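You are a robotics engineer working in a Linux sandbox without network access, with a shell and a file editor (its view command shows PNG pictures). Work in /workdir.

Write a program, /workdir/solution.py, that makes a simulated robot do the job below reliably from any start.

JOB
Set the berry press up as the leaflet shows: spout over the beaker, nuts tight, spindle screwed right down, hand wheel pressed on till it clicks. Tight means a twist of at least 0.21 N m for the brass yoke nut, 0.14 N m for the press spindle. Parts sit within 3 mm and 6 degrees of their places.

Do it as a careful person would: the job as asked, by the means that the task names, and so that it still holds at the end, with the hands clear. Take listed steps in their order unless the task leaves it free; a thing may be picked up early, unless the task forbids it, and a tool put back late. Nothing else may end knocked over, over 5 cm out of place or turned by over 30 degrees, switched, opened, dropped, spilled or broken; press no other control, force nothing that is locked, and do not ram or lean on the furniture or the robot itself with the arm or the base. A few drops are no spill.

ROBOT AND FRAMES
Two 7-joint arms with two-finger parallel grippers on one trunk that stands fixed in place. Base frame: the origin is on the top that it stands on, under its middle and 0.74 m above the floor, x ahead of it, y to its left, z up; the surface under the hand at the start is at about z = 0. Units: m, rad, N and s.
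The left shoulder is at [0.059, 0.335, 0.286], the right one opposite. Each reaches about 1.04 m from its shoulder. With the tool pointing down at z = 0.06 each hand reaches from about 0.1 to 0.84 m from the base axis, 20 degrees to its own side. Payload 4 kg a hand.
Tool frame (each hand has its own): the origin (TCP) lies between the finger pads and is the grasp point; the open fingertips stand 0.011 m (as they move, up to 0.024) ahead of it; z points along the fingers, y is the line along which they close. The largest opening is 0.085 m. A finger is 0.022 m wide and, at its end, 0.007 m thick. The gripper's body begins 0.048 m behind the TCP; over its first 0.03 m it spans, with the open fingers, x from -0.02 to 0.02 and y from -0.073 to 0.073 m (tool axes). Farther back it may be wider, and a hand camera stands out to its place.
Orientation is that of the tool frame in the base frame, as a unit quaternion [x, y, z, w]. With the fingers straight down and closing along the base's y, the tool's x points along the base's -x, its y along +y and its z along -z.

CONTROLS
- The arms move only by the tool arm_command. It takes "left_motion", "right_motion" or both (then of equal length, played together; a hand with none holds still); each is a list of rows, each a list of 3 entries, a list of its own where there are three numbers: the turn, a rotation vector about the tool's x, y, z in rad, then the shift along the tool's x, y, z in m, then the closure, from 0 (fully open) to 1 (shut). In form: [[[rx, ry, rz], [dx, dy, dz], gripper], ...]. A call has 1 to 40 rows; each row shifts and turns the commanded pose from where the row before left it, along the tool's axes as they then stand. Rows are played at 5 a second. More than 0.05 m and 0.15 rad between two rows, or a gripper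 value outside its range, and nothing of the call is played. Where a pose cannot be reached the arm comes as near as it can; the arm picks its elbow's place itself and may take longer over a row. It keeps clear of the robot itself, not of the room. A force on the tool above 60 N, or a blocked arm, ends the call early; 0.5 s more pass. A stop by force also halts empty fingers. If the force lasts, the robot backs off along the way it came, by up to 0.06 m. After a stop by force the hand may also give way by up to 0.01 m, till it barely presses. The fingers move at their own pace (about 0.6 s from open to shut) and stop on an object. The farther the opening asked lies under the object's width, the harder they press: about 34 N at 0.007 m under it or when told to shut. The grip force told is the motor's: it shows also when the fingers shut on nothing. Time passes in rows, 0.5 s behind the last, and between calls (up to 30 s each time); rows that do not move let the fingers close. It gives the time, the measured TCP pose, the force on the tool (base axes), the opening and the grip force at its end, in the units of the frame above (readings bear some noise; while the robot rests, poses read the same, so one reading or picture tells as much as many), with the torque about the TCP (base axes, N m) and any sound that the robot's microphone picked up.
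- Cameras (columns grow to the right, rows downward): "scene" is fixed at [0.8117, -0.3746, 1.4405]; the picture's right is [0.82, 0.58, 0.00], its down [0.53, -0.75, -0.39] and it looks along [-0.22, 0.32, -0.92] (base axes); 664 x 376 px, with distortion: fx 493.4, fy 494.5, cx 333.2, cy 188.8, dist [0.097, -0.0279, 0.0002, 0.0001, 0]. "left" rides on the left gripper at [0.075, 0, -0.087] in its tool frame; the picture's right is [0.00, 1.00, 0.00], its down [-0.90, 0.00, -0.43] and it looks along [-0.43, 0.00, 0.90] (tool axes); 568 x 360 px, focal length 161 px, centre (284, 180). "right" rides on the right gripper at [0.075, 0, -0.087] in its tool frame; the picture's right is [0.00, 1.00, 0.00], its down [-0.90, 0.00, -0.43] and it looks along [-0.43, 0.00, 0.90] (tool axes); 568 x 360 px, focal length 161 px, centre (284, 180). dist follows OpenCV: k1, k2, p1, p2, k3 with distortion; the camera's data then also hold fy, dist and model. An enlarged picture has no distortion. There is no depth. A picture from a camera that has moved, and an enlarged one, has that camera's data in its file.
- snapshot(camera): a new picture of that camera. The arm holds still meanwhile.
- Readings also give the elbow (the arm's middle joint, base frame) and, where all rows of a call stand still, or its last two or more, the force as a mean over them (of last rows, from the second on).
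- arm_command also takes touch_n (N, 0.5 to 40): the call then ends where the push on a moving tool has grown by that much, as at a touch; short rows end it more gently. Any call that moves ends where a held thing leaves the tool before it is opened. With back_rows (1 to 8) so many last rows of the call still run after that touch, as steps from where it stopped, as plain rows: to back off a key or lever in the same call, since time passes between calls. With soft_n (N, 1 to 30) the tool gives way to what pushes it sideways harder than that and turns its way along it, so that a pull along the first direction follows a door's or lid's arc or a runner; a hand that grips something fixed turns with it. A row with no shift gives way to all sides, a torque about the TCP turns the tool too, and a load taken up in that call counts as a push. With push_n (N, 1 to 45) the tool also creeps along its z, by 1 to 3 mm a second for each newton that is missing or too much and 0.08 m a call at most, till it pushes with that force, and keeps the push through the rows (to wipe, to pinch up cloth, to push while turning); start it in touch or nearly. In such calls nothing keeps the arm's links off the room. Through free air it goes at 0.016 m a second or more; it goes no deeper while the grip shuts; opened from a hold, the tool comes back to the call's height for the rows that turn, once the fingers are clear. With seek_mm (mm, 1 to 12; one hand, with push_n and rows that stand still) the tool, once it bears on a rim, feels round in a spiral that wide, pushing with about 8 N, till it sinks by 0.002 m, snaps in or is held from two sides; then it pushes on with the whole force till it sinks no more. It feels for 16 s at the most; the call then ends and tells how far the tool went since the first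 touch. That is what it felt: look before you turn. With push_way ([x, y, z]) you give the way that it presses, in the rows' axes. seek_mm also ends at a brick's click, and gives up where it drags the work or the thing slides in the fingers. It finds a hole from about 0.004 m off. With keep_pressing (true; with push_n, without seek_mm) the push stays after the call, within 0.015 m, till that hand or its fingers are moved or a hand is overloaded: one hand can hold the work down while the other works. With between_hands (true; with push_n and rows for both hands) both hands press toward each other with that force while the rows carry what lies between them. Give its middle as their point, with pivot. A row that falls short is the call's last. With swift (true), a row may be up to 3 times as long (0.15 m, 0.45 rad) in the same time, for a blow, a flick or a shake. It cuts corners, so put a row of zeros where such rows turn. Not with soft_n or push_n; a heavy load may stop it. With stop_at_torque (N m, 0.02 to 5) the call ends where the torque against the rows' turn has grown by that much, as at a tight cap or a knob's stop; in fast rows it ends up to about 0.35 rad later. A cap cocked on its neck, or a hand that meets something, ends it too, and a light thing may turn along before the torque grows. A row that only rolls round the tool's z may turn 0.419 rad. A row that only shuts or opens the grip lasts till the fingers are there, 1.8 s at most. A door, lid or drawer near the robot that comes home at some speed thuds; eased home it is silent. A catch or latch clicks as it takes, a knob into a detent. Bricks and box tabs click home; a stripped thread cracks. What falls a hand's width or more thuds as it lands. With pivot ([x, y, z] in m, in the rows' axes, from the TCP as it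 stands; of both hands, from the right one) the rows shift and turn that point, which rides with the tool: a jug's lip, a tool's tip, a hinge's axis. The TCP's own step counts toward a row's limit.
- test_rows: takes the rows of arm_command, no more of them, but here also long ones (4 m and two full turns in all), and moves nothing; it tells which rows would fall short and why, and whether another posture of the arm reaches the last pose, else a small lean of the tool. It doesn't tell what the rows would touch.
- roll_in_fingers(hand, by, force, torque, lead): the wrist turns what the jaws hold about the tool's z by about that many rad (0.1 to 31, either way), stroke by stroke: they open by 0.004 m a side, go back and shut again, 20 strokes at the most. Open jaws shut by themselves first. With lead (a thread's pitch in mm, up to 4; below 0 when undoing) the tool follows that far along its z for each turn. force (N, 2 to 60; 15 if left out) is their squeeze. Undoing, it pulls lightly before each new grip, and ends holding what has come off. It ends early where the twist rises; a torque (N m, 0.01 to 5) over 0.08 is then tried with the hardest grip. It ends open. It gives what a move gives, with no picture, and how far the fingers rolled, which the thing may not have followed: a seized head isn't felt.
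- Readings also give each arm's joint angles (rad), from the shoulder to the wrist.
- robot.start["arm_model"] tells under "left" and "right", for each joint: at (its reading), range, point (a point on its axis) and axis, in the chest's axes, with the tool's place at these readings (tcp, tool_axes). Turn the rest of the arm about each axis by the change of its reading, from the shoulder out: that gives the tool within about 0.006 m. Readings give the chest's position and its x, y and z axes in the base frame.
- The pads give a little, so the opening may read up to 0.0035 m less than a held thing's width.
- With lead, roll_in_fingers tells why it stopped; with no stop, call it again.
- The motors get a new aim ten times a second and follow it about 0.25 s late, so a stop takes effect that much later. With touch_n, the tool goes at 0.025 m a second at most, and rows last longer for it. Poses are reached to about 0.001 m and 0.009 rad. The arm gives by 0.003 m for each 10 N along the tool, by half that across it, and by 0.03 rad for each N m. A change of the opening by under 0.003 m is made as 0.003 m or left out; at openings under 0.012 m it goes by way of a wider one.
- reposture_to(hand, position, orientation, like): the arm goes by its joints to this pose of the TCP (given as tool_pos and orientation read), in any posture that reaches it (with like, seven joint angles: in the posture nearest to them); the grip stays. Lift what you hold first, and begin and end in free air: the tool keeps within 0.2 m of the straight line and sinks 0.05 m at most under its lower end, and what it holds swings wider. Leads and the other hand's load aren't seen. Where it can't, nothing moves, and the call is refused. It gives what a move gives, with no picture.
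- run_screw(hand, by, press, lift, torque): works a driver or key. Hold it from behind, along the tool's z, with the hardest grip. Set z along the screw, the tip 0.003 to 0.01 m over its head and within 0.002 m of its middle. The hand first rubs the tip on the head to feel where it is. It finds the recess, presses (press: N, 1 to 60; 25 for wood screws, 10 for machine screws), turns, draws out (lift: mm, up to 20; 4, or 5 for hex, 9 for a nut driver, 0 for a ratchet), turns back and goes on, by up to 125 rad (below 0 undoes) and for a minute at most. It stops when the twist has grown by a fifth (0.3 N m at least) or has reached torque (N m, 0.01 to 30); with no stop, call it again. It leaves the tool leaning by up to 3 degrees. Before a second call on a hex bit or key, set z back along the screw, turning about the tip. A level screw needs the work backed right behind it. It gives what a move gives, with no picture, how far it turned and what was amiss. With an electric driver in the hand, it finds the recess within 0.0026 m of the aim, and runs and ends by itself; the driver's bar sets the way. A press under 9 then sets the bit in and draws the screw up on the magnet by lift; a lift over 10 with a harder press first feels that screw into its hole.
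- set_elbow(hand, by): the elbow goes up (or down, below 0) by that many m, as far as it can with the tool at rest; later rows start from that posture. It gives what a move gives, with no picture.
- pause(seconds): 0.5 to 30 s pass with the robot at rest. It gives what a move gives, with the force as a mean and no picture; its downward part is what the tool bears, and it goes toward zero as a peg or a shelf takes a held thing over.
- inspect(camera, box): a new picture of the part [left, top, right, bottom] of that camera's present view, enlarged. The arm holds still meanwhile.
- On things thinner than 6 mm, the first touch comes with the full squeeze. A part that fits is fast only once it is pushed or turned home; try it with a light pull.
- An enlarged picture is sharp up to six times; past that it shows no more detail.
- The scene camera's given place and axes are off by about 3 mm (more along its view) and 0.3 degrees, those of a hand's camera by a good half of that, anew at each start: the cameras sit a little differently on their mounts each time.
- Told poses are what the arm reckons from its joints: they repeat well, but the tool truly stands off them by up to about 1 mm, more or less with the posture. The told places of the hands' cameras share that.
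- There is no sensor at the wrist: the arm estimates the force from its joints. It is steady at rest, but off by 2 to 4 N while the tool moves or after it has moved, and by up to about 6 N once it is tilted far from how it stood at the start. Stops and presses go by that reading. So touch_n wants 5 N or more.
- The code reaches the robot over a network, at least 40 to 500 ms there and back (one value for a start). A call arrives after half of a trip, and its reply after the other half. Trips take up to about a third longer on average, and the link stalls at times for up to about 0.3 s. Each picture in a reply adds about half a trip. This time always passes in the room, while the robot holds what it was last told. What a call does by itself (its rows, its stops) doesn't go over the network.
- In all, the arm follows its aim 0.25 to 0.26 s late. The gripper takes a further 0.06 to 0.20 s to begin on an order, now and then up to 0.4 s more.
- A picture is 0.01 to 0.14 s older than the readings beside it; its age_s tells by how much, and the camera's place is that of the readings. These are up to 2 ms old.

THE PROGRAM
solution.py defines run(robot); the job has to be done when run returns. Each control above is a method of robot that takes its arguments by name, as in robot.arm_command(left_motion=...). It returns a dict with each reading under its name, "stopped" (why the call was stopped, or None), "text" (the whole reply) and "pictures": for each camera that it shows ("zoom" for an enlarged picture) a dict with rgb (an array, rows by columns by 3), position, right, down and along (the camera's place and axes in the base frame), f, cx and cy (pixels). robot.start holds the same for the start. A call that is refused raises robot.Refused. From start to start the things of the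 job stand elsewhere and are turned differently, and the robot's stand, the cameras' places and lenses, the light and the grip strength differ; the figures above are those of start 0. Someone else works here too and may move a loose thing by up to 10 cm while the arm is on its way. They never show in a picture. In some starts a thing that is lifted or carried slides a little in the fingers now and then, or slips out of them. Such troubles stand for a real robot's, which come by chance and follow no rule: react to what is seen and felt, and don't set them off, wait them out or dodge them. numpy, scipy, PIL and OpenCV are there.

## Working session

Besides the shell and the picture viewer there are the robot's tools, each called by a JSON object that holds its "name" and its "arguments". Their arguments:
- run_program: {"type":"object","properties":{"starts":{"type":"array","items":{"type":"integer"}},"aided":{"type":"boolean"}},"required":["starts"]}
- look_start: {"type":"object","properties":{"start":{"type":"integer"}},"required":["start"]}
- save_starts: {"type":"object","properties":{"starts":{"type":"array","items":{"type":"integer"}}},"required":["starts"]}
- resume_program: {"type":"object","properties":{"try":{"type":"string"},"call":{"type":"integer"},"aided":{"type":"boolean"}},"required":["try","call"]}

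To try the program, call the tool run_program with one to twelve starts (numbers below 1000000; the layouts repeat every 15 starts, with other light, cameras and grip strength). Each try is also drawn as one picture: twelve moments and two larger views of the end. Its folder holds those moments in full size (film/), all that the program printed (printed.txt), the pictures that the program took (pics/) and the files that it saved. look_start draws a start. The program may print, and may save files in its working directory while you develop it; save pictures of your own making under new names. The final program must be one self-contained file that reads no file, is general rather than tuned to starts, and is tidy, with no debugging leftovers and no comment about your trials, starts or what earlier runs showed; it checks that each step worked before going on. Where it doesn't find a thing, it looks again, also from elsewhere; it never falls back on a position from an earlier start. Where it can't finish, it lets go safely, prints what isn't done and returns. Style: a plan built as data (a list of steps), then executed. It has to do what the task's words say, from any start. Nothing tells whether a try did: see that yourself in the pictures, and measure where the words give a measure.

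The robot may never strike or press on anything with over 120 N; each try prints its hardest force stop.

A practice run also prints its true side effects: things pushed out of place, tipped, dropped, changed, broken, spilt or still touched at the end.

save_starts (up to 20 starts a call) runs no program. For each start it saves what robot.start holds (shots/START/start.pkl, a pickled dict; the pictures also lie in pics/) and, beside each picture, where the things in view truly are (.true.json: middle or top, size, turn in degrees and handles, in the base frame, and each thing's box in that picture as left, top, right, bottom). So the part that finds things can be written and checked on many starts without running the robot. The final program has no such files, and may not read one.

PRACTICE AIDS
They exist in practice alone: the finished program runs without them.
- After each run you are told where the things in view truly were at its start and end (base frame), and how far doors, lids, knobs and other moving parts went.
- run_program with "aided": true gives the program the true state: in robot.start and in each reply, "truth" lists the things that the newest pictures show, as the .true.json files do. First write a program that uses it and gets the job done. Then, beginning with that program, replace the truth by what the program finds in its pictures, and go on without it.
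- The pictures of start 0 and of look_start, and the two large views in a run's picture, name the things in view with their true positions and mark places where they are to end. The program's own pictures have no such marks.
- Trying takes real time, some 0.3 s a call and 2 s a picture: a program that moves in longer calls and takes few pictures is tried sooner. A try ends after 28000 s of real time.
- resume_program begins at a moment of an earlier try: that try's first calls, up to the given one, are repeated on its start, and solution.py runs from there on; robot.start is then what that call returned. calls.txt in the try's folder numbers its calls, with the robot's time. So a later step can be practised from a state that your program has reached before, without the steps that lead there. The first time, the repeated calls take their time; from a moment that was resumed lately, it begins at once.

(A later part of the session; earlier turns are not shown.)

```bash
cd /workdir && cat src/c_parts.py src/d_arm.py
```

```text
# ---------------------------------------------------------------------------------------------
# The parts: their shapes, their looks and how they can be held
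# ---------------------------------------------------------------------------------------------

POST_X = 0.078
BEAKER_Y = -0.088
SPINDLE_BALANCE = 0.065
TILTS = np.radians([0, 3, -3, 10, -10, 20, -20, 30, -30, 38, -38, 45, -45, 52, -52])
ALL_ROUND = np.radians(np.arange(0, 360, 15))


def fingertip(opening):
    """How far the fingertips stand ahead of the TCP."""
    return np.sqrt(0.0571 ** 2 - (opening / 2 - 0.0054) ** 2) - 0.0324


@dataclass
class Grip:
    """The tool's pose in a part's frame, the width gripped, and the opening before and after."""
    pose: np.ndarray
    width: float
    gap: float
    cost: float = 0.0
    seats: bool = True


def pinches(height, width, gap, y=0.0, yaws=(0,), tilts=TILTS, **more):
    """Grips from above, upright or tilted, whose pads come down to height."""
    return [Grip(at(yaw=yaw) @ at(0, y, height + 0.008 * np.cos(tilt) + 0.011 * abs(np.sin(tilt)), flip)
                 @ pitched(tilt) @ DOWN @ at(z=0.008 - fingertip(width)), width, gap, abs(tilt), **more)
            for tilt in tilts for yaw in yaws for flip in ((0, np.pi) if y else (0,))]


def disc(radius, bore=0.0):
    points = grid(span(radius, 0.002), span(radius, 0.002))
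    return points[(norm(points, axis=1) <= radius) & (norm(points, axis=1) >= bore)]


def patch(x0, x1, y0, y1, mirrored=(1, 1)):
    points = grid(np.arange(x0, x1 + 1e-6, 0.002), np.arange(y0, y1 + 1e-6, 0.002))
    return np.vstack([points, points * mirrored])


@dataclass(eq=False)
class Kind:
    """A kind of thing.

    solids: signed distances that fill it. edges(eye): its edge points as they look from eye.
    looks: the colours that it shows from above, as (colours, height, points).
    turns: the yaws that leave it as it is. sure: the share of its edges that a picture has to bear out.
    """
    name: str
    radius: float
    height: float
    solids: list
    edges: object = None
    looks: list = field(default_factory=list)
    turns: np.ndarray = field(default_factory=lambda: np.zeros(1))
    grips: list = field(default_factory=list)
    sure: float = 0.48

    @property
    def round(self):
        return len(self.turns) > 4

    def distance(self, points):
        return np.min([solid(points) for solid in self.solids], axis=0)

    def sits(self, pose, seat):
        """Whether a pose is as good as the seat."""
        error = inverse(seat) @ pose
        turn = 0.0 if self.round else wrap(yaw_of(error) * len(self.turns)) / len(self.turns)
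        return norm(error[:2, 3]) < 0.0025 and abs(error[2, 3]) < 0.003 and max(lean_of(error), abs(turn)) < 0.07

    @cached_property
    def balls(self):
        """Balls (x, y, z, radius) that fill it."""
        points = grid(span(self.radius, 0.003), span(self.radius, 0.003), np.arange(0.003, self.height, 0.003))
        depth = -self.distance(points)
        points, sizes, balls = points[depth > 0], np.maximum(depth[depth > 0], 0.003), []
        while len(points):
            best = sizes.argmax()
            balls.append([*points[best], sizes[best]])
            apart = norm(points - points[best], axis=1) > sizes[best] + 0.009
            points, sizes = points[apart], sizes[apart]
        return np.array(balls)


@dataclass(eq=False)
class Thing:
    kind: Kind
    pose: np.ndarray
    fitted: bool = False
    examined: bool = False
    beneath: "Thing" = None
    missed_at: list = field(default_factory=list)

    def distance(self, points):
        return self.kind.distance((points - self.pose[:3, 3]) @ self.pose[:3, :3])

    def depths(self, eye, rays):
        """How far each ray from eye goes till it meets the thing."""
        flat = rays.reshape(-1, 3)
        far, going = np.zeros(len(flat)), np.arange(len(flat))
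        while len(going):
            gaps = self.distance(eye + far[going, None] * flat[going])
            far[going] += gaps
            going = going[(gaps > 0.003) & (far[going] < 2.0)]
        return far.reshape(rays.shape[:-1])

    def points(self, edges=None):
        """Its edge points in the base frame, as they look from aslant above."""
        return carry(self.pose, (edges or self.kind.edges)(np.array([0.2, 0.0, 0.4]))[:, :3])


def base_edges(eye):
    sides = [stroke([s * x0, y0, 0.0135], [s * x1, y1, 0.0135], 10) for s in (1, -1)
             for x0, y0, x1, y1 in ((0.094, -0.044, 0.094, 0.05), (0.04, -0.048, 0.09, -0.048),
                                    (0.04, 0.054, 0.09, 0.054), (0.0353, -0.054, 0.0353, -0.12))]
    return np.vstack([*sides, stroke([-0.031, -0.124, 0.0135], [0.031, -0.124, 0.0135], 10)])


def skeleton_edges(eye):
    """The frame's edges that still show when the press is built up."""
    return np.vstack([base_edges(eye), *[flanks(eye, 0.007, 0.12, 0.195, 8, x) for x in (POST_X, -POST_X)]])


def ring_edges(eye):
    return np.vstack([ring(0.0279, 0.0224, y=BEAKER_Y), ring(0.0306, 0.0224, y=BEAKER_Y)])


def pedestal_edges(eye):
    return np.vstack([ring(0.0456, 0.086), ring(0.0404, 0.086)])


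def stud_edges(eye, x):
    return np.vstack([ring(0.003, 0.2315, x, count=16), flanks(eye, 0.004, 0.219, 0.229, 6, x)])


def post_edges(eye):
    return np.vstack([edges for x in (POST_X, -POST_X) for edges in (
        stud_edges(eye, x), ring(0.007, 0.2005, x, count=20), flanks(eye, 0.007, 0.17, 0.197, 6, x))])


def yoke_end_edges(side):
    """The edges that show where a stud stands out of the yoke."""
    x = side * POST_X
    sides = [stroke([x - side * 0.02, y, 0.216], [x + side * 0.014, y, 0.216], 6) for y in (-0.0148, 0.0148)]
    return lambda eye: np.vstack([stud_edges(eye, x), stud_edges(eye, x), *sides])


def spout_edges(eye):
    return np.vstack([stroke([x, -0.061, 0.0259], [x, -0.077, 0.0259], 10) for x in (-0.0105, -0.0084, 0.0084, 0.0105)])


def rim_edges(eye):
    return np.vstack([ring(0.0555, 0.031, arc=(-70, 250)), ring(0.0525, 0.031, arc=(-70, 250))])


def yoke_edges(eye):
    holes = [ring(0.0046, 0.016, x, count=14) for x in (POST_X, -POST_X)]
    return np.vstack([border(-0.0957, 0.0957, -0.0148, 0.0148, 0.016, 0.007), *holes, bush_edges(eye)])


def bush_edges(eye):
    return np.vstack([ring(0.0145, 0.022, count=24), ring(0.0095, 0.022, count=24)])


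def spindle_radius(stations):
    return np.select([stations < 0.028, stations < 0.078], [0.0055, 0.0068], 0.0133)


def spindle_edges(eye):
    arcs = [facing(eye, r, z, 7) for r, z in ((0.0055, 0.003), (0.0138, 0.078), (0.0138, 0.0935), (0.0115, 0.096))]
    return np.vstack([flanks(eye, 0.0055, 0.004, 0.027), flanks(eye, 0.0138, 0.079, 0.093, 7), *arcs])


def spindle_outline(eye):
    return np.vstack([flanks(eye, 0.0055, 0.002, 0.027, 6), flanks(eye, 0.007, 0.031, 0.074), facing(eye, 0.0055, 0, 4),
                      flanks(eye, 0.0138, 0.08, 0.094, 5), facing(eye, 0.0138, 0.078, 7), facing(eye, 0.0125, 0.095, 7)])


def head_edges(eye):
    return np.vstack([ring(0.0115, 0.096, count=24), ring(0.0138, 0.0935, count=24),
                      flanks(eye, 0.0138, 0.079, 0.093, 5), facing(eye, 0.0138, 0.078, 8)])


def rim_of_basket(eye):
    return np.vstack([ring(0.0411, 0.075), ring(0.0372, 0.075)])


def knob_edges(eye):
    return np.vstack([ring(0.011, 0.026, count=20), ring(0.009, 0.028, count=20)])


def leaflet_point(x, share):
    """The point of the leaflet's sheet that lies a share of the way up."""
    return [x, -0.0965 + 0.15 * share, 0.265 * share]


def leaflet_row(colours, share, x0, x1):
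    _, y, z = leaflet_point(0, share)
    return colours, z, patch(x0, x1, y - 0.004, y + 0.004)


def leaflet_edges(eye):
    uprights = [stroke(leaflet_point(x, 0.05), leaflet_point(x, 0.95), 20) for x in (-0.21, 0.21)]
    levels = [stroke(leaflet_point(-0.2, share), leaflet_point(0.2, share), 30) for share in (0, 1)]
    return np.vstack(uprights + levels)


def leaflet_wedge(p):
    return outside(abs(p[..., 0]) - 0.21, p[..., 2] - 0.265, 0.492 * p[..., 2] - 0.87 * (p[..., 1] + 0.0965)) - 0.004


INK = "red brown black brass wood"
GROUND = "table shade"

LEAFLET = Kind(
    "leaflet", 0.23, 0.265, [leaflet_wedge], leaflet_edges,
    [(GROUND, 0.0, patch(-0.2, 0.2, -0.125, -0.11)), (GROUND, 0.0, patch(0.225, 0.24, -0.09, -0.03, (-1, 1))),
     leaflet_row("pale", 0.03, -0.2, 0.2), leaflet_row("pale", 0.32, -0.2, 0.08), leaflet_row("pale", 0.93, 0, 0.2),
     leaflet_row("pale", 0.5, -0.2, 0.2), leaflet_row("pale", 0.62, -0.2, 0.2), leaflet_row("pale", 0.15, -0.2, 0),
     leaflet_row(INK, 0.2, 0.02, 0.19), leaflet_row(INK, 0.4, -0.18, 0.17), leaflet_row(INK, 0.68, -0.17, 0.17)])

WALL = Kind("wall", 9.0, 9.0, [lambda p: -p[..., 1]], lambda eye: stroke([-0.5, 0, 0], [0.5, 0, 0], 100))

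FRAME = Kind(
    "press frame", 0.13, 0.2315,
    [brick(-0.095, 0.095, -0.05, 0.055, 0, 0.015), brick(-0.036, 0.036, -0.125, 0, 0, 0.015),
     drum(0.031, 0, 0.0225, y=BEAKER_Y), drum(0.025, 0, 0.07), drum(0.046, 0.066, 0.086),
     *[drum(radius, 0, top, x) for x in (POST_X, -POST_X) for radius, top in ((0.007, 0.2005), (0.004, 0.2315))]],
    lambda eye: np.vstack([base_edges(eye), ring_edges(eye)[::2], pedestal_edges(eye)[::2]]),
    [("red", 0.014, patch(0.05, 0.09, -0.044, 0.05, (-1, 1))), ("red", 0.014, patch(-0.03, 0.03, -0.12, -0.05)),
     (GROUND, 0.0, patch(0.046, 0.09, -0.12, -0.06, (-1, 1))),
     (GROUND, 0.0, patch(0.104, 0.116, -0.045, 0.05, (-1, 1)))])

HOLDER = Kind(
    "spindle holder", 0.057, 0.04, [brick(-0.04, 0.04, -0.04, 0.04, 0, 0.008), drum(0.016, 0, 0.04)],
    lambda eye: np.vstack([border(-0.0398, 0.0398, -0.0398, 0.0398, 0.008), ring(0.0158, 0.04, count=24),
                           ring(0.0074, 0.04, count=12)]),
    [("brown", 0.01, patch(-0.036, 0.036, 0.02, 0.036, (1, -1))),
     ("brown", 0.01, patch(0.02, 0.036, -0.036, 0.036, (-1, 1))),
     (GROUND, 0.0, np.vstack([patch(-0.04, 0.04, 0.046, 0.052, (1, -1)), patch(0.046, 0.052, -0.04, 0.04, (-1, 1))]))],
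    np.radians([0, 90, 180, 270]))

BEAKER = Kind(
    "beaker", 0.025, 0.055, [drum(0.025, 0, 0.055)],
    lambda eye: np.vstack([ring(0.025, 0.055), ring(0.0217, 0.055), flanks(eye, 0.025, 0.005, 0.05)]),
    [("pale", 0.055, disc(0.026, 0.02)), ("pale shade", 0.055, disc(0.02)), ("shade", 0.045, disc(0.014)),
     (GROUND, 0.0, disc(0.05, 0.038))],
    ALL_ROUND, pinches(0.028, 0.0497, 0.072))

PAN = Kind(
    "juice pan", 0.083, 0.031,
    [drum(0.0555, 0, 0.031, bore=0.052), drum(0.0555, 0, 0.011), brick(-0.011, 0.011, -0.08, -0.05, 0.004, 0.026)],
    lambda eye: np.vstack([rim_edges(eye), spout_edges(eye)]),
    [("pale", 0.02, disc(0.035)), ("pale", 0.025, disc(0.054, 0.04)), ("pale", 0.02, patch(-0.008, 0.008, -0.08, -0.06)),
     (GROUND, 0.0, disc(0.078, 0.066))],
    grips=pinches(0.013, 0.0037, 0.02, 0.0545)
    + pinches(0.013, 0.0037, 0.02, 0.0545, np.radians([-120, -60, 60, 120]), seats=False))

BASKET = Kind(
    "basket", 0.042, 0.075, [drum(0.042, 0, 0.075, bore=0.037), drum(0.04, 0, 0.05)],
    lambda eye: np.vstack([rim_of_basket(eye), flanks(eye, 0.0413, 0.005, 0.07)]),
    [("red", 0.052, disc(0.022)), ("wood table brown", 0.075, disc(0.042, 0.036)), ("brown wood", 0.06, disc(0.04, 0.03)),
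     (GROUND, 0.0, disc(0.07, 0.056))],
    ALL_ROUND, pinches(0.055, 0.006, 0.022, 0.0392, tilts=TILTS[:9]), 0.42)

PLATE = Kind(
    "press plate", 0.036, 0.028, [drum(0.036, 0, 0.012), drum(0.011, 0, 0.028)],
    lambda eye: np.vstack([ring(0.036, 0.012), knob_edges(eye)]),
    [("wood", 0.012, disc(0.033, 0.022)), ("wood", 0.016, disc(0.02)), (GROUND, 0.0, disc(0.052, 0.042))],
    ALL_ROUND, pinches(0.014, 0.0221, 0.036))

BLOCK = Kind(
    "pressure block", 0.019, 0.0304, [drum(0.019, 0, 0.0304)],
    lambda eye: np.vstack([ring(0.0181, 0.03, count=36), ring(0.01, 0.0303, count=24),
                           flanks(eye, 0.019, 0.003, 0.027, 6), facing(eye, 0.019, 0.0, 8)]),
    [("brown", 0.026, disc(0.019, 0.012)), ("pale", 0.03, disc(0.008)), (GROUND, 0.0, disc(0.04, 0.03))],
    ALL_ROUND, pinches(0.015, 0.0375, 0.056))

YOKE = Kind(
    "yoke", 0.097, 0.022, [brick(-0.096, 0.096, -0.015, 0.015, 0, 0.016), drum(0.0145, 0, 0.022)], yoke_edges,
    [("red", 0.016, patch(0.02, 0.092, -0.01, 0.01)), ("red", 0.016, patch(-0.092, -0.02, -0.01, 0.01)),
     ("brass", 0.022, disc(0.014, 0.008)), (GROUND, 0.0, patch(-0.09, 0.09, 0.024, 0.032, (1, -1)))],
    np.radians([0, 180]), pinches(0.003, 0.0299, 0.05))

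NUT = Kind(
    "nut", 0.0145, 0.017, [drum(0.0145, 0, 0.017)],
    lambda eye: np.vstack([ring(0.0145, 0.017, count=36), ring(0.0044, 0.017, count=16),
                           flanks(eye, 0.0145, 0.002, 0.015, 4), facing(eye, 0.0145, 0.0, 8)]),
    [("brass", 0.014, disc(0.013, 0.006)), (GROUND, 0.0, disc(0.03, 0.022))],
    ALL_ROUND, pinches(0.004, 0.0293, 0.048))

WHEEL = Kind(
    "hand wheel", 0.047, 0.027, [drum(0.047, 0, 0.01), drum(0.021, 0, 0.027)],
    lambda eye: np.vstack([ring(0.047, 0.0093), ring(0.04, 0.01), ring(0.021, 0.024, count=24),
                           ring(0.018, 0.027, count=24)]),
    [("black", 0.01, disc(0.047, 0.04)), ("black", 0.024, disc(0.02)), ("shade table", 0.005, disc(0.038, 0.026)),
     (GROUND, 0.0, disc(0.064, 0.054))],
    ALL_ROUND, pinches(0.012, 0.0416, 0.06))

HEAD_GRIPS = [Grip(at(z=0.086) @ pitched(angle) @ DOWN @ at(x=0.004, z=0.007 - fingertip(0.0276)), 0.0276, 0.044,
                   abs(angle - np.pi / 4)) for angle in np.radians([45, 35, 55, 25, 65])]
SHAFT_GRIPS = [Grip(at(z=station) @ pitched(np.pi / 2) @ grip.pose, grip.width, grip.gap, grip.cost, seats=False)
               for station in (0.06, 0.045, 0.03) for grip in pinches(-0.004, 0.0131, 0.028, yaws=(0, np.pi))]
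SPINDLE = Kind(
    "spindle", 0.014, 0.096, [drum(0.007, 0, 0.08), drum(0.014, 0.078, 0.096)], spindle_edges,
    [("pale", 0.012, patch(0.004, 0.076, -0.004, 0.004)), ("pale", 0.016, patch(0.08, 0.094, -0.011, 0.011)),
     ("table shade brown", 0.004, patch(0.0, 0.07, 0.013, 0.019)),
     ("table shade brown", 0.004, patch(0.0, 0.07, -0.019, -0.013)),
     ("table shade brown", 0.004, np.vstack([patch(-0.016, -0.008, -0.01, 0.01), patch(0.106, 0.114, -0.01, 0.01)]))],
    ALL_ROUND, HEAD_GRIPS + SHAFT_GRIPS, 0.42)
LYING = at(z=0.0062) @ pitched(np.radians(84.5)) @ at(yaw=np.pi)

UNSEEN_FRAME = Kind("press frame", 0.14, 0.232, [drum(0.14, 0, 0.232)])
ROBOT_FEET = Kind("robot", 0.4, 2.0, [drum(0.06, 0, 0.12), drum(0.045, 0, 2.0),
                                      drum(0.05, 0, 0.33, 0.06, 0.33), drum(0.05, 0, 0.33, 0.06, -0.33)])


# ---------------------------------------------------------------------------------------------
# One arm: its reach, its outline, its moves and its camera
# ---------------------------------------------------------------------------------------------

UPPER_ARM, FOREARM, HAND_LENGTH = 0.4208, 0.3143, 0.3095
FULL_OPENING = 0.0851
LENS = rigid([0.075, 0, -0.087, 0, -0.4445, 0]) @ at(yaw=np.pi / 2)
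WIDE_BOX = [70, 0, 498, 271]
TOUCH = 6.0
< truncated lines 331-350 >
...half + 0.018, tip - 0.056, 0.016),
               (0, 0.034 + 0.55 * half, -0.06, 0.017), (0, 0.052 + 0.1 * half, -0.085, 0.015)]
    body = [(0, 0, -z, 0.039) for z in np.arange(0.085, 0.33, 0.03)]
    body += [(0.083, 0, -0.095, 0.024), (0.055, 0, -0.11, 0.016), (-0.04, 0, -0.088, 0.02)]
    body += [(0.06, y, -0.14, 0.025) for y in (-0.028, 0, 0.028)]
    finger = np.array(finger)
    return np.vstack([finger, finger * [1, -1, 1, 1], body])


def finger_edges(eye):
    """Edge points (tool frame) of the open fingers' pads."""
    edges = []
    for side in (1, -1):
        face = [[0.0119, side * y, z] for y, z in ((0.0435, 0.006), (0.0489, 0.006), (0.0489, -0.0273), (0.0435, -0.0273))]
        edges += [stroke(a, b, count) for a, b, count in zip(face, face[1:] + face[:1], (5, 12, 5, 12))]
        edges.append(stroke([-0.0101, side * 0.0426, 0.006], [-0.0101, side * 0.0426, -0.0273]))
    return np.vstack(edges)


def placed(poses, balls):
    """Balls given in the frame(s) of poses, in the outer frame."""
    centres = carry(poses, balls[:, :3])
    return np.concatenate([centres, np.broadcast_to(balls[:, 3:], centres.shape[:-1] + (1,))], -1)


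def link_balls(shoulder, elbows, wrists):
    """Balls along the upper arm and the forearm, with larger ones at the elbow and the wrist."""
    elbows, wrists = elbows[..., None, :], wrists[..., None, :]
    centres = np.concatenate([shoulder + np.linspace(0.45, 1, 6)[:, None] * (elbows - shoulder),
                              elbows + np.linspace(0.15, 1, 7)[:, None] * (wrists - elbows)], -2)
    radii = np.array([0.052] * 4 + [0.062, 0.076, 0.062] + [0.052] * 5 + [0.058])
    return np.concatenate([centres, np.broadcast_to(radii[:, None], centres.shape[:-1] + (1,))], -1)


def tool_pose(stances):
    """Pose(s) from stances: x, y, z, the lean about two level axes that turn with the tool, and its heading."""
    stances = np.asarray(stances, float)
    return rigid(stances * [1, 1, 1, 0, 0, 1]) @ rigid(stances * [0, 0, 0, 1, 1, 0]) @ DOWN


def between(stances, step=0.02, turn=0.1, eased=False):
    """Stances along the straight legs from each stance to the next, the first one left out."""
    legs = []
    for start, end in zip(stances, stances[1:]):
        way = end - start
        count = max(norm(way[:3]) / step, (norm(way[3:5]) + abs(way[5])) / turn, 1)
        pace = np.ones(int(np.ceil(count)))
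        if eased:
            pace = np.r_[0.4, pace, 0.4]
        legs.append(start + np.cumsum(pace)[:, None] / pace.sum() * way)
    return np.vstack(legs)


class Chain:
    """An arm's joints, to foresee where the robot will put its elbow."""

    def __init__(self, model, chest):
        self.zero, self.limits = np.array(model["at"]), np.array(model["range"])
        self.points, self.axes = carry(chest, model["point"]), np.array(model["axis"]) @ chest[:3, :3].T
        self.tool = chest @ frame_from(*model["tool_axes"], model["tcp"])
        self.twists = np.zeros((7, 4, 4))
        self.twists[:, :3, :3] = np.cross(np.eye(3), self.axes[:, None])
        self.twists[:, :3, 3] = np.cross(self.points, self.axes)

    def place(self, angles):
        """The tool's pose, and a point on each joint's axis and its direction."""
        change = (angles - self.zero)[:, None, None]
        turns = np.eye(4) + np.sin(change) * self.twists + (1 - np.cos(change)) * (self.twists @ self.twists)
        links = np.array(list(itertools.accumulate(turns, np.matmul)))
        return (links[-1] @ self.tool, carry(links, self.points[:, None])[:, 0],
                (links[:, :3, :3] @ self.axes[..., None])[..., 0])

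    def slack(self, angles):
        return np.minimum(angles - self.limits[:, 0], self.limits[:, 1] - angles).min()

    def track(self, angles, poses):
        """Follow the poses with the least joint motion: angles, elbows and wrists; None beyond the arm's range."""
        found, least = [], min(0.04, self.slack(angles) - 0.03)
        for pose in poses:
            for _ in range(2):
                tool, points, axes = self.place(angles)
                slopes = np.vstack([np.cross(axes, tool[:3, 3] - points).T, axes.T])
                error = np.r_[pose[:3, 3] - tool[:3, 3], np.cross(tool[:3, :3].T, pose[:3, :3].T).sum(0) / 2]
                angles = angles + slopes.T @ np.linalg.solve(slopes @ slopes.T + 1e-4 * np.eye(6), error)
            if self.slack(angles) < least or norm(error[:3]) > 0.015:
                return None
            found.append((angles, points[3], points[5]))
        return [np.array(column) for column in zip(*found)]


class Arm:
    def __init__(self, robot, readings, name):
        self.robot, self.readings, self.name = robot, readings, name
        self.side = 1 if name == "left" else -1
        self.shoulder = np.array([0.059, 0.33 * self.side, 0.286])
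        self.chain = Chain(readings["arm_model"][name], frame_from(*readings["chest axes"], readings["chest position"]))
        self.lens = LENS
        self.closure = 0.0
        self.rest = None
        self.load = self.grip = self.held = None

    # What it reads

    def reading(self, name):
        return np.asarray(self.readings[f"{self.name}_{name}"], float)

    @property
    def pose(self):
        return frame_from(*Rotation.from_quat(self.reading("orientation")).as_matrix().T, self.reading("tool_pos"))

    @property
    def opening(self):
        return float(self.reading("opening"))

    @property
    def angles(self):
        return self.reading("joint angles")

    def holds(self):
        return abs(self.opening - self.grip.width) < 0.004 and self.opening > self.grip.width / 2

    def body(self):
        """The arm as a thing that is in the other arm's way."""
        tool, points, _ = self.chain.place(self.angles)
        hand = carry(tool, [[0.02, 0, -0.13], [0, 0, -0.04]])
        rods = [rod(points[1], points[3], 0.06), rod(points[3], points[5], 0.06), rod(points[5], hand[0], 0.055),
                rod(*hand, 0.09)]
        return Thing(Kind("arm", 9.0, 9.0, rods), np.eye(4))

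    # What it can reach

    def wrist(self, poses):
        return poses[..., :3, 3] - HAND_LENGTH * poses[..., :3, 2]

    def bearing(self, poses):
        way = self.wrist(poses) - self.shoulder
        return np.arctan2(way[..., 1], way[..., 0])

    def elbow(self, poses):
        """Where the elbow is when it is at its highest."""
        way = self.wrist(poses) - self.shoulder
        length = norm(way, axis=-1, keepdims=True)
        over = UP - way[..., 2:] * way / length ** 2
        ahead = np.minimum((UPPER_ARM ** 2 - FOREARM ** 2 + length ** 2) / (2 * length), UPPER_ARM)
        return (self.shoulder + ahead * way / length
                + np.sqrt(UPPER_ARM ** 2 - ahead ** 2) * over / norm(over, axis=-1, keepdims=True))

    def stance(self, poses, heading=None):
        """The stance(s) of pose(s), with the heading nearest to the one given, or to an untwisted wrist."""
        upright = poses[..., 2, :3] * [1, -1, -1]
        sine = np.hypot(upright[..., 0], upright[..., 1]) + 1e-12
        stances = np.zeros(poses.shape[:-2] + (6,))
        stances[..., 3:5] = upright[..., [1, 0]] * [1, -1] * (np.arctan2(sine, upright[..., 2]) / sine)[..., None]
        middle = self.bearing(poses) if heading is None else heading
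        stances[..., 5] = middle + wrap(yaw_of(poses @ DOWN @ rigid(-stances)) - middle)
        stances[..., :3] = poses[..., :3, 3]
        return stances

    def present(self):
        return self.stance(self.pose, self.bearing(self.pose) - self.side * self.angles[6])

    def twist(self, stances):
        return stances[..., 5] - self.bearing(tool_pose(stances))

    def ease(self, stances):
        """How far the arm is from its limits at each stance, in about metres; below 0 is out of reach."""
        poses = tool_pose(stances)
        way = self.wrist(poses) - self.shoulder
        forearm = self.wrist(poses) - self.elbow(poses)
        bend = np.arccos(np.clip((forearm * poses[..., :3, 2]).sum(-1) / norm(forearm, axis=-1), -1, 1))
        length = norm(way, axis=-1)
        return np.min([0.727 - length, length - 0.265, norm(way[..., :2], axis=-1) - 0.13, 0.2 * (1.98 - bend),
                       0.1 * (2.7 - abs(self.twist(stances)))], axis=0)

    def within_reach(self, stance):
        """The stance, leaned about the TCP by as little as brings it into reach."""
        pose = tool_pose(stance)
        leans = np.array(sorted(span(0.35, 0.025), key=abs))
        swing = at(*stance[:3], self.bearing(pose))
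        stances = self.stance(swing @ rigid(lattice(ry=leans)) @ inverse(swing) @ pose, stance[5])
        return stances[np.minimum(self.ease(stances), 0.004).argmax()]

    def rows(self, stances):
        poses = np.concatenate([[self.pose], tool_pose(stances)])
        steps = inverse(poses[:-1]) @ poses[1:]
        return [[turn.tolist(), step[:3, 3].tolist(), self.closure] for turn, step in zip(turn_of(steps), steps)]

    def can_follow(self, stances):
        """Whether the robot's own check lets the arm go through these stances."""
        path = between([self.present(), *stances], step=0.12, turn=0.4)[:40]
        try:
            return "every row is in reach" in self.robot.test_rows(**{f"{self.name}_motion": self.rows(path)})
        except self.robot.Refused:
            return False

    # How it moves

    def call(self, control, **arguments):
        """Use one of the robot's controls, and keep track of the load."""
        try:
            reply = getattr(self.robot, control)(**arguments)
        except self.robot.Refused as refusal:
            raise Trouble(f"{control} was refused: {refusal}") from refusal
        self.readings.update(reply)
        if self.load:
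            self.load.pose = self.pose @ self.held
            if not self.holds() or "left the tool" in (reply.get("stopped") or ""):
                thing, self.load = self.load, None
                thing.pose = raised(thing.pose, -thing.pose[2, 3])
                raise Lost(f"the {thing.kind.name} slipped out of the fingers")
        return reply

    def play(self, rows, **options):
        for first in range(0, len(rows), 40):
            reply = self.call("arm_command", **{f"{self.name}_motion": rows[first:first + 40]}, **options)
            if reply["stopped"]:
                break
        return reply

    def still(self, count=1):
        return [[[0, 0, 0], [0, 0, 0], self.closure]] * count

    def follow(self, stances, step=0.04, slack=0.003, short=0.005, **options):
        """Go through the stances in free air, and mend what is left over at the end if it is more than slack."""
        goal = tool_pose(stances[-1])
        path = between([self.present(), *stances], step, 0.14, eased=True)
        for _ in range(4):
            for piece in np.array_split(path, (len(path) + 38) // 39):
                stopped = self.play(self.rows(piece) + self.still(), **options)["stopped"]
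                if stopped:
                    raise Lost(f"the {self.name} arm met something on its way: {stopped}")
            error = inverse(self.pose) @ goal
            left_over = norm(error[:3, 3]) + 0.08 * norm(turn_of(error))
            if left_over < slack or left_over > 0.03:
                break
            path = between([self.present(), stances[-1]], 0.01, 0.05)
        if left_over > short:
            raise Trouble(f"the {self.name} arm fell short")

    def glide(self, pose, step=0.02, **options):
        """Go straight to a pose near by."""
        self.follow([self.stance(pose, self.present()[5])], step, **options)

    def withdraw(self, pose, step=0.015):
        """Go straight to a pose near by, leaning as far as the reach asks."""
        self.follow([self.within_reach(self.stance(pose, self.present()[5]))], step, short=0.03)

    def sink(self, depth, force=TOUCH, step=0.0015):
        """Go straight down by depth at most; tells whether something was touched on the way."""
        count = int(np.ceil(depth / step))
        row = [[0, 0, 0], (self.pose[2, :3] * -depth / count).tolist(), self.closure]
        return bool(self.play([row] * count, touch_n=force)["stopped"])

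    def bear_down(self, force, rows=8, **options):
        return self.play(self.still(rows), push_n=force, push_way=(-self.pose[2, :3]).tolist(), **options)

    def set_fingers(self, opening, wait=True):
        self.closure = float(np.clip(1 - opening / FULL_OPENING, 0, 1))
        if wait:
            self.play(self.still(2))

    def straighten(self):
        """Bring the elbow back over the line from the shoulder to the wrist."""
        if norm(self.reading("elbow") - self.elbow(self.pose)) < 0.05 and abs(self.angles[2]) < 1.0:
            return
        like = np.array([-self.bearing(self.pose), 0.2, 0, 1.6, 0, 1.35, -self.side * self.twist(self.present())])
        self.call("reposture_to", hand=self.name, position=self.reading("tool_pos").tolist(),
                  orientation=self.reading("orientation").tolist(), like=like.tolist())

    # What it sees

    def calibrate(self, picture):
        """Find where the camera sits on the hand, from a picture of the open fingers."""
        steps = span(0.006, 0.001)
        shift, support = fit_edges([View(picture, np.eye(4))], finger_edges, lambda x: [inverse(LENS @ rigid(x))],
                                   [0.003] * 3 + [0] * 3, lattice(x=steps, y=steps, z=steps), 0.001)
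        if support > 0.7:
            self.lens = LENS @ rigid(shift)
        return support > 0.7

    def view(self, picture, screens=()):
        return View(picture, self.pose @ self.lens, self.pose, self.opening, screens)

    def would_see(self, poses, points):
        """Which share of the points the camera would see past the hand and its load, at each pose of the tool."""
        blank = {"rgb": np.zeros((360, 568, 3)), "f": 170.0, "cx": 284, "cy": 180}
        view = View(blank, self.lens, np.eye(4), self.opening, [Thing(self.load.kind, self.held)])
        seen = carry(inverse(poses @ self.lens), points)
        return view.shows(seen.reshape(-1, 3)).reshape(seen.shape[:2]).mean(1)

    def look(self, points=None, margin=0.0, screens=()):
        """An enlarged picture that holds the points (base frame) with a margin round them, or a wide one."""
        box = WIDE_BOX
        if points is not None:
            seen = carry(inverse(self.pose @ self.lens), points)
            spots = np.array([284, 180]) + 161.1 * seen[:, :2] / np.maximum(seen[:, 2:], 0.01)
            border = 161.1 * 1.3 * margin / max(seen[:, 2].mean(), 0.01)
            low, high = spots.min(0) - border, spots.max(0) + border
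            half = np.clip(max((high - low) / [568, 360]), 1 / 6, 0.9) * np.array([284, 180])
            middle = np.clip((low + high) / 2, half, [568, 360] - half)
            box = [int(round(v)) for v in (*(middle - half), *(middle + half))]
        return self.view(self.call("inspect", camera=self.name, box=box)["pictures"]["zoom"], screens)
```

```bash
cd /workdir && sed -n 1,40p src/d_arm.py; cat src/e_survey.py src/f_room.py
```

```text
# ---------------------------------------------------------------------------------------------
# One arm: its reach, its outline, its moves and its camera
# ---------------------------------------------------------------------------------------------

UPPER_ARM, FOREARM, HAND_LENGTH = 0.4208, 0.3143, 0.3095
FULL_OPENING = 0.0851
LENS = rigid([0.075, 0, -0.087, 0, -0.4445, 0]) @ at(yaw=np.pi / 2)
WIDE_BOX = [70, 0, 498, 271]
TOUCH = 6.0


def hand_boxes(opening):
    """Corners of boxes (tool frame) round what the hand hides from its own camera."""
    tip, half = fingertip(opening), opening / 2
    boxes = [(np.array([-0.04, -0.04, -0.15]), np.array([0.03, 0.04, -0.055]))]
    for wide, y0, y1, z0, z1 in ((0.012, half - 0.001, half + 0.013, tip - 0.04, tip + 0.001),
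                                 (0.020, half - 0.006, half + 0.032, tip - 0.06, tip - 0.037),
                                 (0.020, 0.0, 0.07, -0.09, tip - 0.055)):
        boxes.append((np.array([-wide, y0, z0]), np.array([wide, y1, z1])))
        boxes.append((np.array([-wide, -y1, z0]), np.array([wide, -y0, z1])))
    return boxes


def hand_balls(opening):
    """Balls (tool frame: x, y, z, radius) that fill the hand and its camera."""
    tip, half = fingertip(opening), opening / 2
    finger = [(x, half + radius, tip - back, radius) for x in (-0.0075, 0, 0.0075)
              for back, radius in ((0.0035, 0.0035), (0.011, 0.004), (0.02, 0.005), (0.03, 0.006))]
    finger += [(0, half + 0.011, tip - 0.044, 0.016), (0, half + 0.018, tip - 0.056, 0.016),
               (0, 0.034 + 0.55 * half, -0.06, 0.017), (0, 0.052 + 0.1 * half, -0.085, 0.015)]
    body = [(0, 0, -z, 0.039) for z in np.arange(0.085, 0.33, 0.03)]
    body += [(0.083, 0, -0.095, 0.024), (0.055, 0, -0.11, 0.016), (-0.04, 0, -0.088, 0.02)]
    body += [(0.06, y, -0.14, 0.025) for y in (-0.028, 0, 0.028)]
    finger = np.array(finger)
    return np.vstack([finger, finger * [1, -1, 1, 1], body])


def finger_edges(eye):
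    """Edge points (tool frame) of the open fingers' pads."""
    edges = []
# ---------------------------------------------------------------------------------------------
# Finding things by their colours
# ---------------------------------------------------------------------------------------------

# Mean and spread of log(red / green), log(green / blue) and log(brightness), less the table's.
COLOURS = {
    "table": ((0.0, 0.005, -0.03), (0.02, 0.04, 0.12)),
    "shade": ((0.005, 0.01, -0.45), (0.03, 0.06, 0.22)),
    "wood": ((0.07, 0.14, -0.08), (0.03, 0.055, 0.16)),
    "brass": ((0.1, 0.45, -0.2), (0.08, 0.16, 0.25)),
    "brown": ((0.27, 0.14, -0.75), (0.09, 0.1, 0.3)),
    "red": ((0.85, -0.05, -0.85), (0.28, 0.1, 0.33)),
    "pale": ((-0.04, -0.14, 0.0), (0.025, 0.055, 0.25)),
    "black": ((-0.02, -0.12, -1.45), (0.05, 0.09, 0.35)),
}
BUFF = np.array([0.085, 0.235, 5.2])
CELL = 0.004


def colour_shares(view):
    """For each pixel, how likely each of COLOURS is; all zero where the hand is in the way."""
    logs = np.log(cv2.GaussianBlur(view.rgb.astype(np.float32), (0, 0), 0.6) + 12)
    tints = np.dstack([logs[..., 0] - logs[..., 1], logs[..., 1] - logs[..., 2], logs.mean(2)])
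    ground = carry(inverse(view.camera), grid(np.arange(0.1, 1.0, 0.008), span(0.4, 0.008), [0]))
    samples = view.sample(tints, view.pixels(ground[view.shows(ground)])[None])[0]
    table = BUFF
    for width in (2.5, 1.5, 1, 1, 1):
        weights = np.exp(-0.5 * (((samples - table) / (width * np.array([0.02, 0.025, 0.12]))) ** 2).sum(1))
        table = (weights @ samples + 1e-3 * table) / (weights.sum() + 1e-3)
    tints -= table.astype(np.float32)
    reddest = np.percentile(tints[..., 0], 99.7)
    tints[..., :2] *= np.clip(1.05 / reddest, 0.9, 1.35) if reddest > 0.55 else 1.0
    plain = np.exp(-0.5 * (((tints - np.float32([0.005, 0.02, -0.05])) / np.float32([0.025, 0.04, 0.15])) ** 2).sum(2))
    sums = cv2.blur(cv2.blur(np.dstack([plain[..., None] * tints, plain]), (61, 61)), (61, 61))
    tints -= sums[..., :3] / (sums[..., 3:] + 0.15)
    odds = np.dstack([(1 + (((tints - np.float32(mean)) / np.float32(spread)) ** 2).sum(2) / 8) ** -5.5
                      / np.prod(spread) ** 0.5 for mean, spread in COLOURS.values()])
    free = cv2.resize(view.shows(view.rays).astype(np.float32), tuple(view.size.tolist()))
    return (odds / odds.sum(2, keepdims=True) * free[..., None]).astype(np.float32)


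class Survey:
    """Plans of the table's colours at any height, drawn from several views."""

    def __init__(self, views):
        self.views = views
        self.cells = np.stack(np.meshgrid(np.arange(-0.1, 1.2, CELL), span(0.72, CELL), indexing="ij"), -1)
        self.leave_out([])
        self.shares = [colour_shares(view) for view in views]

    def leave_out(self, things):
        """From now on, leave out what these things hide."""
        self.plans = {}
        for view in self.views:
            view.screen(things)

    def plan(self, colours, z):
        z = round(z / CELL) * CELL
        if z not in self.plans:
            points = np.dstack([self.cells, np.full(self.cells.shape[:2], z)])
            total = 0.0
            for view, shares in zip(self.views, self.shares):
                seen = carry(inverse(view.camera), points)
                spots, weights = view.pixels(seen), (view.unscreened(seen) / norm(seen, axis=-1)).astype(np.float32)
                total += np.dstack([view.sample(half, spots) for half in np.dsplit(shares, 2)]) * weights[..., None]
            self.plans[z] = total / (total.sum(2, keepdims=True) + 0.3)
        return sum(self.plans[z][..., list(COLOURS).index(name)] for name in colours.split())

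    def share(self, colours, points):
        """How much of these colours the table's plane shows at points."""
        cells = np.round((points[..., :2] - self.cells[0, 0]) / CELL).astype(int)
        cells = np.clip(cells, 0, np.array(self.cells.shape[:2]) - 1)
        return self.plan(colours, 0.0)[cells[..., 0], cells[..., 1]]

    def find_wall(self, leaflet):
        """The wall, by the table's edge behind the leaflet; it is taken to be a little nearer than it looks."""
        guess = leaflet @ at(y=0.13)
        views = [view for view in self.views if len(visible_edges(view, inverse(view.camera) @ guess, WALL.edges)) > 25]
        trials = lattice(y=span(0.035, 0.002), rz=span(0.16, 0.004))
        pose, support = fit_pose(views, WALL.edges, guess, [0, 0.04, 0, 0, 0, 0.1], trials, None, 0.004)
        return pose @ at(y=-0.01) if support > 0.35 else leaflet @ at(y=0.11)

    def follow_frame(self, frame):
        """The frame's pose by its edges, round about where it was."""
        views = self.nearest(frame.pose, base_edges)
        trials = lattice(x=span(0.11, 0.007), y=span(0.11, 0.007), rz=span(0.8, 0.07))
        pose, _ = fit_pose(views, skeleton_edges, frame.pose, [0.1, 0.1, 0, 0, 0, 1], trials, None, 0.006)
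        return fit_standing(views, Thing(FRAME, pose), 0.003, skeleton_edges, 0.03, sink=0.0)

    def match(self, kind):
        """For each cell, how well the kind's looks fit there at best, and at which yaw."""
        plans = [self.plan(colours, z) for colours, z, _ in kind.looks]
        period = 2 * np.pi / (1 if kind is SPINDLE else len(kind.turns))
        yaws = np.arange(0, period, np.radians(7.5)) if period > 1 else [0.0]
        best, best_yaw = np.zeros((2, *self.cells.shape[:2]))
        for yaw in yaws:
            score = 1.0
            for plan, (_, _, points) in zip(plans, kind.looks):
                spots = np.round(points @ at(yaw=yaw)[:2, :2].T / CELL).astype(int)
                half = abs(spots).max()
                kernel = np.zeros((2 * half + 1, 2 * half + 1), np.float32)
                np.add.at(kernel, tuple((spots + half).T), 1 / len(spots))
                score = score * (cv2.filter2D(plan, -1, kernel, borderType=cv2.BORDER_CONSTANT) + 0.002)
            best_yaw[score > best] = yaw
            best = np.maximum(best, score)
        return best ** (1 / len(plans)), best_yaw

    def nearest(self, pose, model):
        """The hands' nearest views that show most of a model's edges."""
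        views = []
        for view in sorted(self.views, key=lambda view: norm(view.camera[:3, 3] - pose[:3, 3])):
            relative = inverse(view.camera) @ pose
            share = len(visible_edges(view, relative, model)) / len(model(inverse(relative)[:3, 3]))
            if view.tool is not None and share > 0.6:
                views.append(view)
        return views[:4]

    def bear_out(self, thing):
        """The pose near by at which a thing's edges fit the views best, and how well."""
        kind, pose = thing.kind, thing.pose
        model = {PAN: rim_edges, SPINDLE: spindle_outline}.get(kind, kind.edges)
        views = self.nearest(pose, model)
        if not views:
            return pose, 0.2
        if kind is SPINDLE:
            pose, support = fit_lying(views, thing, 0.014)
            return pose, max(support, 0.0) * len(views) / (len(views) + 0.3)
        middle = at(*thing.points(model).mean(0))
        steps = span(0.027 if kind is PAN else 0.015, 0.003)
        trials = lattice(x=steps, y=steps, rz=span(0.1 if kind in (FRAME, YOKE, HOLDER) else 0.0, 0.05))
        trials = middle @ rigid(trials) @ inverse(middle) @ pose
        scores = 0.0
        for view in views:
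            edges = visible_edges(view, inverse(view.camera) @ pose, model)
            scores = scores + view.agreement(inverse(view.camera) @ trials, edges[::len(edges) // 60 + 1], 0.001)
        return trials[scores.argmax()], max(scores.max(), 0.0) / (len(views) + 0.3)

    def candidates(self, kind, others, count):
        """The poses on the table, beside the other things, at which the kind's colours fit best, with their scores."""
        scores, yaws = self.match(kind)
        ground = np.dstack([self.cells, np.full(scores.shape, 0.008)])
        for other in others:
            if {kind, other.kind} != {SPINDLE, HOLDER}:
                scores[other.distance(ground) < 0.005] = 0
        for _ in range(count):
            cell = np.unravel_index(scores.argmax(), scores.shape)
            pose = at(*self.cells[cell], yaw=yaws[cell])
            yield pose @ LYING if kind is SPINDLE else pose, scores[cell]
            scores[norm(self.cells - self.cells[cell], axis=2) < 0.028] = 0

    def find(self, thing, others):
        """The likeliest pose of a thing by colours and edges, rather near to where it was, and not where it was missed."""
        found = []
        for pose, colours in self.candidates(thing.kind, others, 12):
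            pose, edges = self.bear_out(replace(thing, pose=pose))
            near = 1 + np.exp(-(norm(pose[:2, 3] - thing.pose[:2, 3]) / 0.13) ** 2) / 2
            doubts = sum(norm(pose[:3, 3] - spot) < 0.015 for spot in thing.missed_at)
            found.append((colours ** 2 * (edges + 0.15) * near * 0.75 ** doubts, pose))
        return max(found, key=lambda pair: pair[0])[1]


# ---------------------------------------------------------------------------------------------
# The room: where a hand may go, and by which route
# ---------------------------------------------------------------------------------------------

HOVER = 0.09
ROOMY, NARROW = 0.025, 0.008


class Room:
    def __init__(self, arms):
        self.arms = arms
        self.things = [Thing(ROBOT_FEET, np.eye(4))]

    def obstacles(self, arm, *left_out):
        return ([thing for thing in self.things if thing is not arm.load and thing not in left_out]
                + [other.body() for other in self.arms if other is not arm])

    @staticmethod
    def clearance(balls, obstacles):
        """For each set of balls, the least gap to the obstacles; the table may be come closer to."""
        points, radii = balls[..., :3], balls[..., 3]
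        gaps = np.minimum(10 * (points[..., 2] - radii - 0.0012), 0.05)
        for thing in obstacles:
            middle = carry(thing.pose, [[0, 0, thing.kind.height / 2]])[0]
            near = ((points - middle) ** 2).sum(-1) < (np.hypot(thing.kind.radius, thing.kind.height / 2) + 0.1) ** 2
            if near.any():
                gaps[near] = np.minimum(gaps[near], thing.distance(points[near]) - radii[near])
        return gaps.min(-1)

    def costs(self, arm, poses, opening, obstacles, backs=(0.0,), lifts=(), least=0.002):
        """How awkward each pose of the tool is, with its way out backwards and upwards; inf where it won't do."""
        stances = arm.stance(poses)
        ease = arm.ease(stances)
        costs = np.full(ease.shape, np.inf)
        fit = (ease > 0) & (poses[..., 2, 2] < -0.4)
        poses = poses[fit]
        if len(poses):
            shifted = np.array([poses @ at(z=-back) for back in backs] + [raised(poses, lift) for lift in lifts])
            gap = self.clearance(placed(shifted, hand_balls(opening)), obstacles).min(0)
            gap = np.minimum(gap, self.clearance(link_balls(arm.shoulder, arm.elbow(poses), arm.wrist(poses)),
                                                 obstacles) - 0.01)
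            costs[fit] = np.where(gap > least, 0.06 * arm.twist(stances[fit]) ** 2 + 0.8 * np.exp(-gap / 0.008)
                                  + 0.3 * np.exp(-ease[fit] / 0.025), np.inf)
        return costs

    def trace(self, arm, angles, stances, balls, obstacles, want):
        """The joint angles at the end of a path, if it keeps a gap of want, or about what its ends have."""
        path = np.vstack([stances[0], between(stances, 0.015, 0.12)])
        poses = tool_pose(path)
        ease = arm.ease(path)
        if ease.min() < min(0.0, ease[0] - 0.003, ease[-1] - 0.003):
            return None
        aside = [norm(path[:, :2] - end[:2], axis=1) + 0.04 * norm(path[:, 3:] - end[3:], axis=1) for end in path[[0, -1]]]

        def keeps(gaps, want):
            needs = [0.8 * min(gap, want) - 0.002 + 0.15 * far for gap, far in zip(gaps[[0, -1]], aside)]
            return (gaps >= np.minimum(want, np.minimum(*needs))).all() and gaps[-1] > -0.002

        if not keeps(self.clearance(placed(poses, balls), obstacles), want):
            return None
        tracked = arm.chain.track(angles, poses)
        if tracked is None or not keeps(self.clearance(link_balls(arm.shoulder, *tracked[1:]), obstacles), want):
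            return None
        return tracked[0][-1]

    def routes(self, arm, angles, start, end, balls, obstacles):
        """Clear routes between two stances, each with the joint angles at its end; short and roomy ones first."""
        ways = [[start, end]]
        for height in (0.16, 0.22, 0.28, 0.34, 0.4, 0.46):
            up, down = (arm.within_reach(np.r_[s[:2], max(s[2], height), s[3:]]) for s in (start, end))
            ways += [[start, up, down, end], [start, up, end], [start, down, end]]
            for x, y in ((0.26, 0.0), (0.4, 0.0), (0.4, 0.18), (0.4, -0.18), (0.55, 0.1 * arm.side), (0.38, 0.36 * arm.side)):
                first, last = (np.r_[x, y, height, s[3:]] for s in (start, end))
                ways += [[start, up, (first + last) / 2, down, end], [start, first, last, down, end],
                         [start, up, first, last, end], [start, (first + last) / 2, end]]
        ways.sort(key=lambda way: norm(np.diff(way, axis=0) * [1, 1, 1, 0.1, 0.1, 0.05], axis=1).sum())
        for want in (ROOMY, NARROW):
            for way in ways:
                after = self.trace(arm, angles, way, balls, obstacles, want)
                if after is not None:
                    yield way[1:], after

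    @staticmethod
    def outline(opening, load=None, held=None):
        balls = hand_balls(opening)
        return np.vstack([balls, placed(held, load.kind.balls)]) if load else balls

    def travel(self, arm, stance):
        """Move an arm, with what it holds, to a stance."""
        opening = arm.opening if arm.load else max(arm.opening, (1 - arm.closure) * FULL_OPENING)
        for _ in range(2):
            routes = self.routes(arm, arm.angles, arm.present(), stance, self.outline(opening, arm.load, arm.held),
                                 self.obstacles(arm))
            for route, _ in itertools.islice(routes, 12):
                if arm.can_follow(route):
                    return arm.follow(route, 0.03 if arm.load else 0.045)
            arm.call("set_elbow", hand=arm.name, by=0.15)
        raise NoRoute(f"the {arm.name} arm has no free route")

    def choose_rest(self, arm, frame):
        """A stance in which the arm is out of the way."""
        bearings = arm.side * np.radians(np.arange(-30, 26, 5))
        stances = np.array([[*(arm.shoulder[:2] + 0.33 * np.array([np.cos(b), np.sin(b)])), 0.38, 0, 0, b]
                            for b in bearings])
        poses = tool_pose(stances)
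        balls = np.concatenate([placed(poses, hand_balls(FULL_OPENING)),
                                link_balls(arm.shoulder, arm.elbow(poses), arm.wrist(poses))], 1)
        arm.rest = stances[(10 * self.clearance(balls, self.things) + norm(stances[:, :2] - frame[:2, 3], axis=1)).argmax()]

    def viewpoints(self, arm, spot, distance):
        """Stances from which the camera sees a spot from about that far, the handiest first."""
        turns = lattice(rz=np.radians(np.arange(0, 360, 20)))[:, None] + lattice(ry=np.radians([0, 15, -15, 30, 45]))
        poses = at(*spot) @ rigid(turns * [0, 0, 0, 0, 0, 1]) @ rigid(turns * [0, 0, 0, 0, 1, 0])
        poses = poses.reshape(-1, 4, 4) @ DOWN @ at(x=-0.05, z=0.087 - distance)
        costs = self.costs(arm, poses, FULL_OPENING, self.obstacles(arm), least=ROOMY) + 1 + poses[:, 2, 2]
        return [(costs[i], arm.stance(poses[i])) for i in costs.argsort() if costs[i] < np.inf]


@dataclass(eq=False)
class Way:
    """One way to move a part: the arm, the grip, the part's turn about its axis, and where it is to stand."""
    cost: float
    arm: Arm
    grip: Grip
    turn: np.ndarray
    goal: np.ndarray

    def grasp(self, thing):
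        return thing.pose @ self.turn @ self.grip.pose


class Planner:
    """Chooses arms and grips to take one thing from where it is to somewhere else."""

    def __init__(self, room, thing):
        self.room, self.thing, self.kind = room, thing, thing.kind
        self.turns = rigid(lattice(rz=self.kind.turns))
        self.obstacles = {arm: room.obstacles(arm, thing) for arm in room.arms}

    def costs(self, arm, pose, grips, fitting=False):
        """Costs by grip and by turn, to take the thing from a pose or to put it there."""
        poses = pose @ self.turns @ np.array([grip.pose for grip in grips])[:, None]
        openings = np.array([grip.width + 0.01 if fitting else grip.gap for grip in grips])
        costs = np.empty(poses.shape[:2])
        for opening in set(openings):
            costs[openings == opening] = self.room.costs(arm, poses[openings == opening], opening, self.obstacles[arm],
                                                         (0, 0.015, 0.03, 0.05), (0.02, 0.04))
        return costs + np.array([grip.cost for grip in grips])[:, None] / 2

    def ways(self, start, goal, fitting):
        grips = [grip for grip in self.kind.grips if grip.seats or not fitting]
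        ways = []
        for arm in self.room.arms:
            takes, puts = self.costs(arm, start, grips), self.costs(arm, goal, grips, fitting)
            for grip, take, put in zip(grips, takes, puts):
                ways += [Way(take[i] + put[j], arm, grip, self.turns[i], goal @ self.turns[j])
                         for i in take.argsort()[:3] for j in put.argsort()[:3] if take[i] + put[j] < np.inf]
        return sorted(ways, key=lambda way: way.cost)

    def works(self, way, above):
        """Whether routes exist for the whole of a way."""
        arm, grip, room = way.arm, way.grip, self.room
        grasp = arm.stance(way.grasp(self.thing))
        goal = arm.stance(way.goal @ grip.pose)
        hover = arm.within_reach(arm.stance(tool_pose(grasp) @ at(z=-HOVER), grasp[5]))
        lift, over = (arm.within_reach(s + [0, 0, up, 0, 0, 0]) for s, up in ((grasp, HOVER), (goal, above)))
        loaded = room.outline(grip.width, self.thing, inverse(grip.pose))
        angles = arm.angles
        for start, end, balls, then in ((arm.present(), hover, hand_balls(FULL_OPENING), [grasp, lift]),
                                        (lift, over, loaded, [goal])):
            _, angles = next(room.routes(arm, angles, start, end, balls, self.obstacles[arm]), (None, None))
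            if angles is not None:
                angles = room.trace(arm, angles, [end, *then], np.array([[0, 0, -0.15, 0.0]]), self.obstacles[arm], NARROW)
            if angles is None:
                return False
        return True

    def first_that_works(self, ways, above, barred):
        ways = [way for way in ways if not any(norm(way.grasp(self.thing) - pose) < 0.02 for pose in barred)]
        return next((way for way in ways[:6] + ways[6:60:9] if self.works(way, above)), None)

    def direct(self, seat, above, barred):
        return self.first_that_works(self.ways(self.thing.pose, seat, True), above, barred)

    def aside(self, seat, spots, barred):
        """A way to a free spot of the table from which the thing can be taken to its seat."""
        ground = LYING if self.kind is SPINDLE else np.eye(4)
        middle = at(x=-0.048) if self.kind is SPINDLE else np.eye(4)
        yaws = [0.0] if self.kind.round and self.kind is not SPINDLE else np.radians(np.arange(0, 360, 45))
        grips = [grip for grip in self.kind.grips if grip.seats]
        puts = {arm: self.costs(arm, seat, grips, True).min(1) for arm in self.room.arms}
        for some in np.array_split(spots, max(len(spots) // 3, 1)):
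            ways = []
            for spot, yaw in itertools.product(some, yaws):
                goal = at(*spot, yaw=yaw) @ middle @ ground
                onward = min((self.costs(arm, goal, grips).min(1) + put).min() for arm, put in puts.items())
                if onward < np.inf:
                    ways += [replace(way, cost=way.cost + onward) for way in self.ways(self.thing.pose, goal, False)[:2]]
            way = self.first_that_works(sorted(ways, key=lambda way: way.cost), HOVER, barred)
            if way:
                return way
        return None
```

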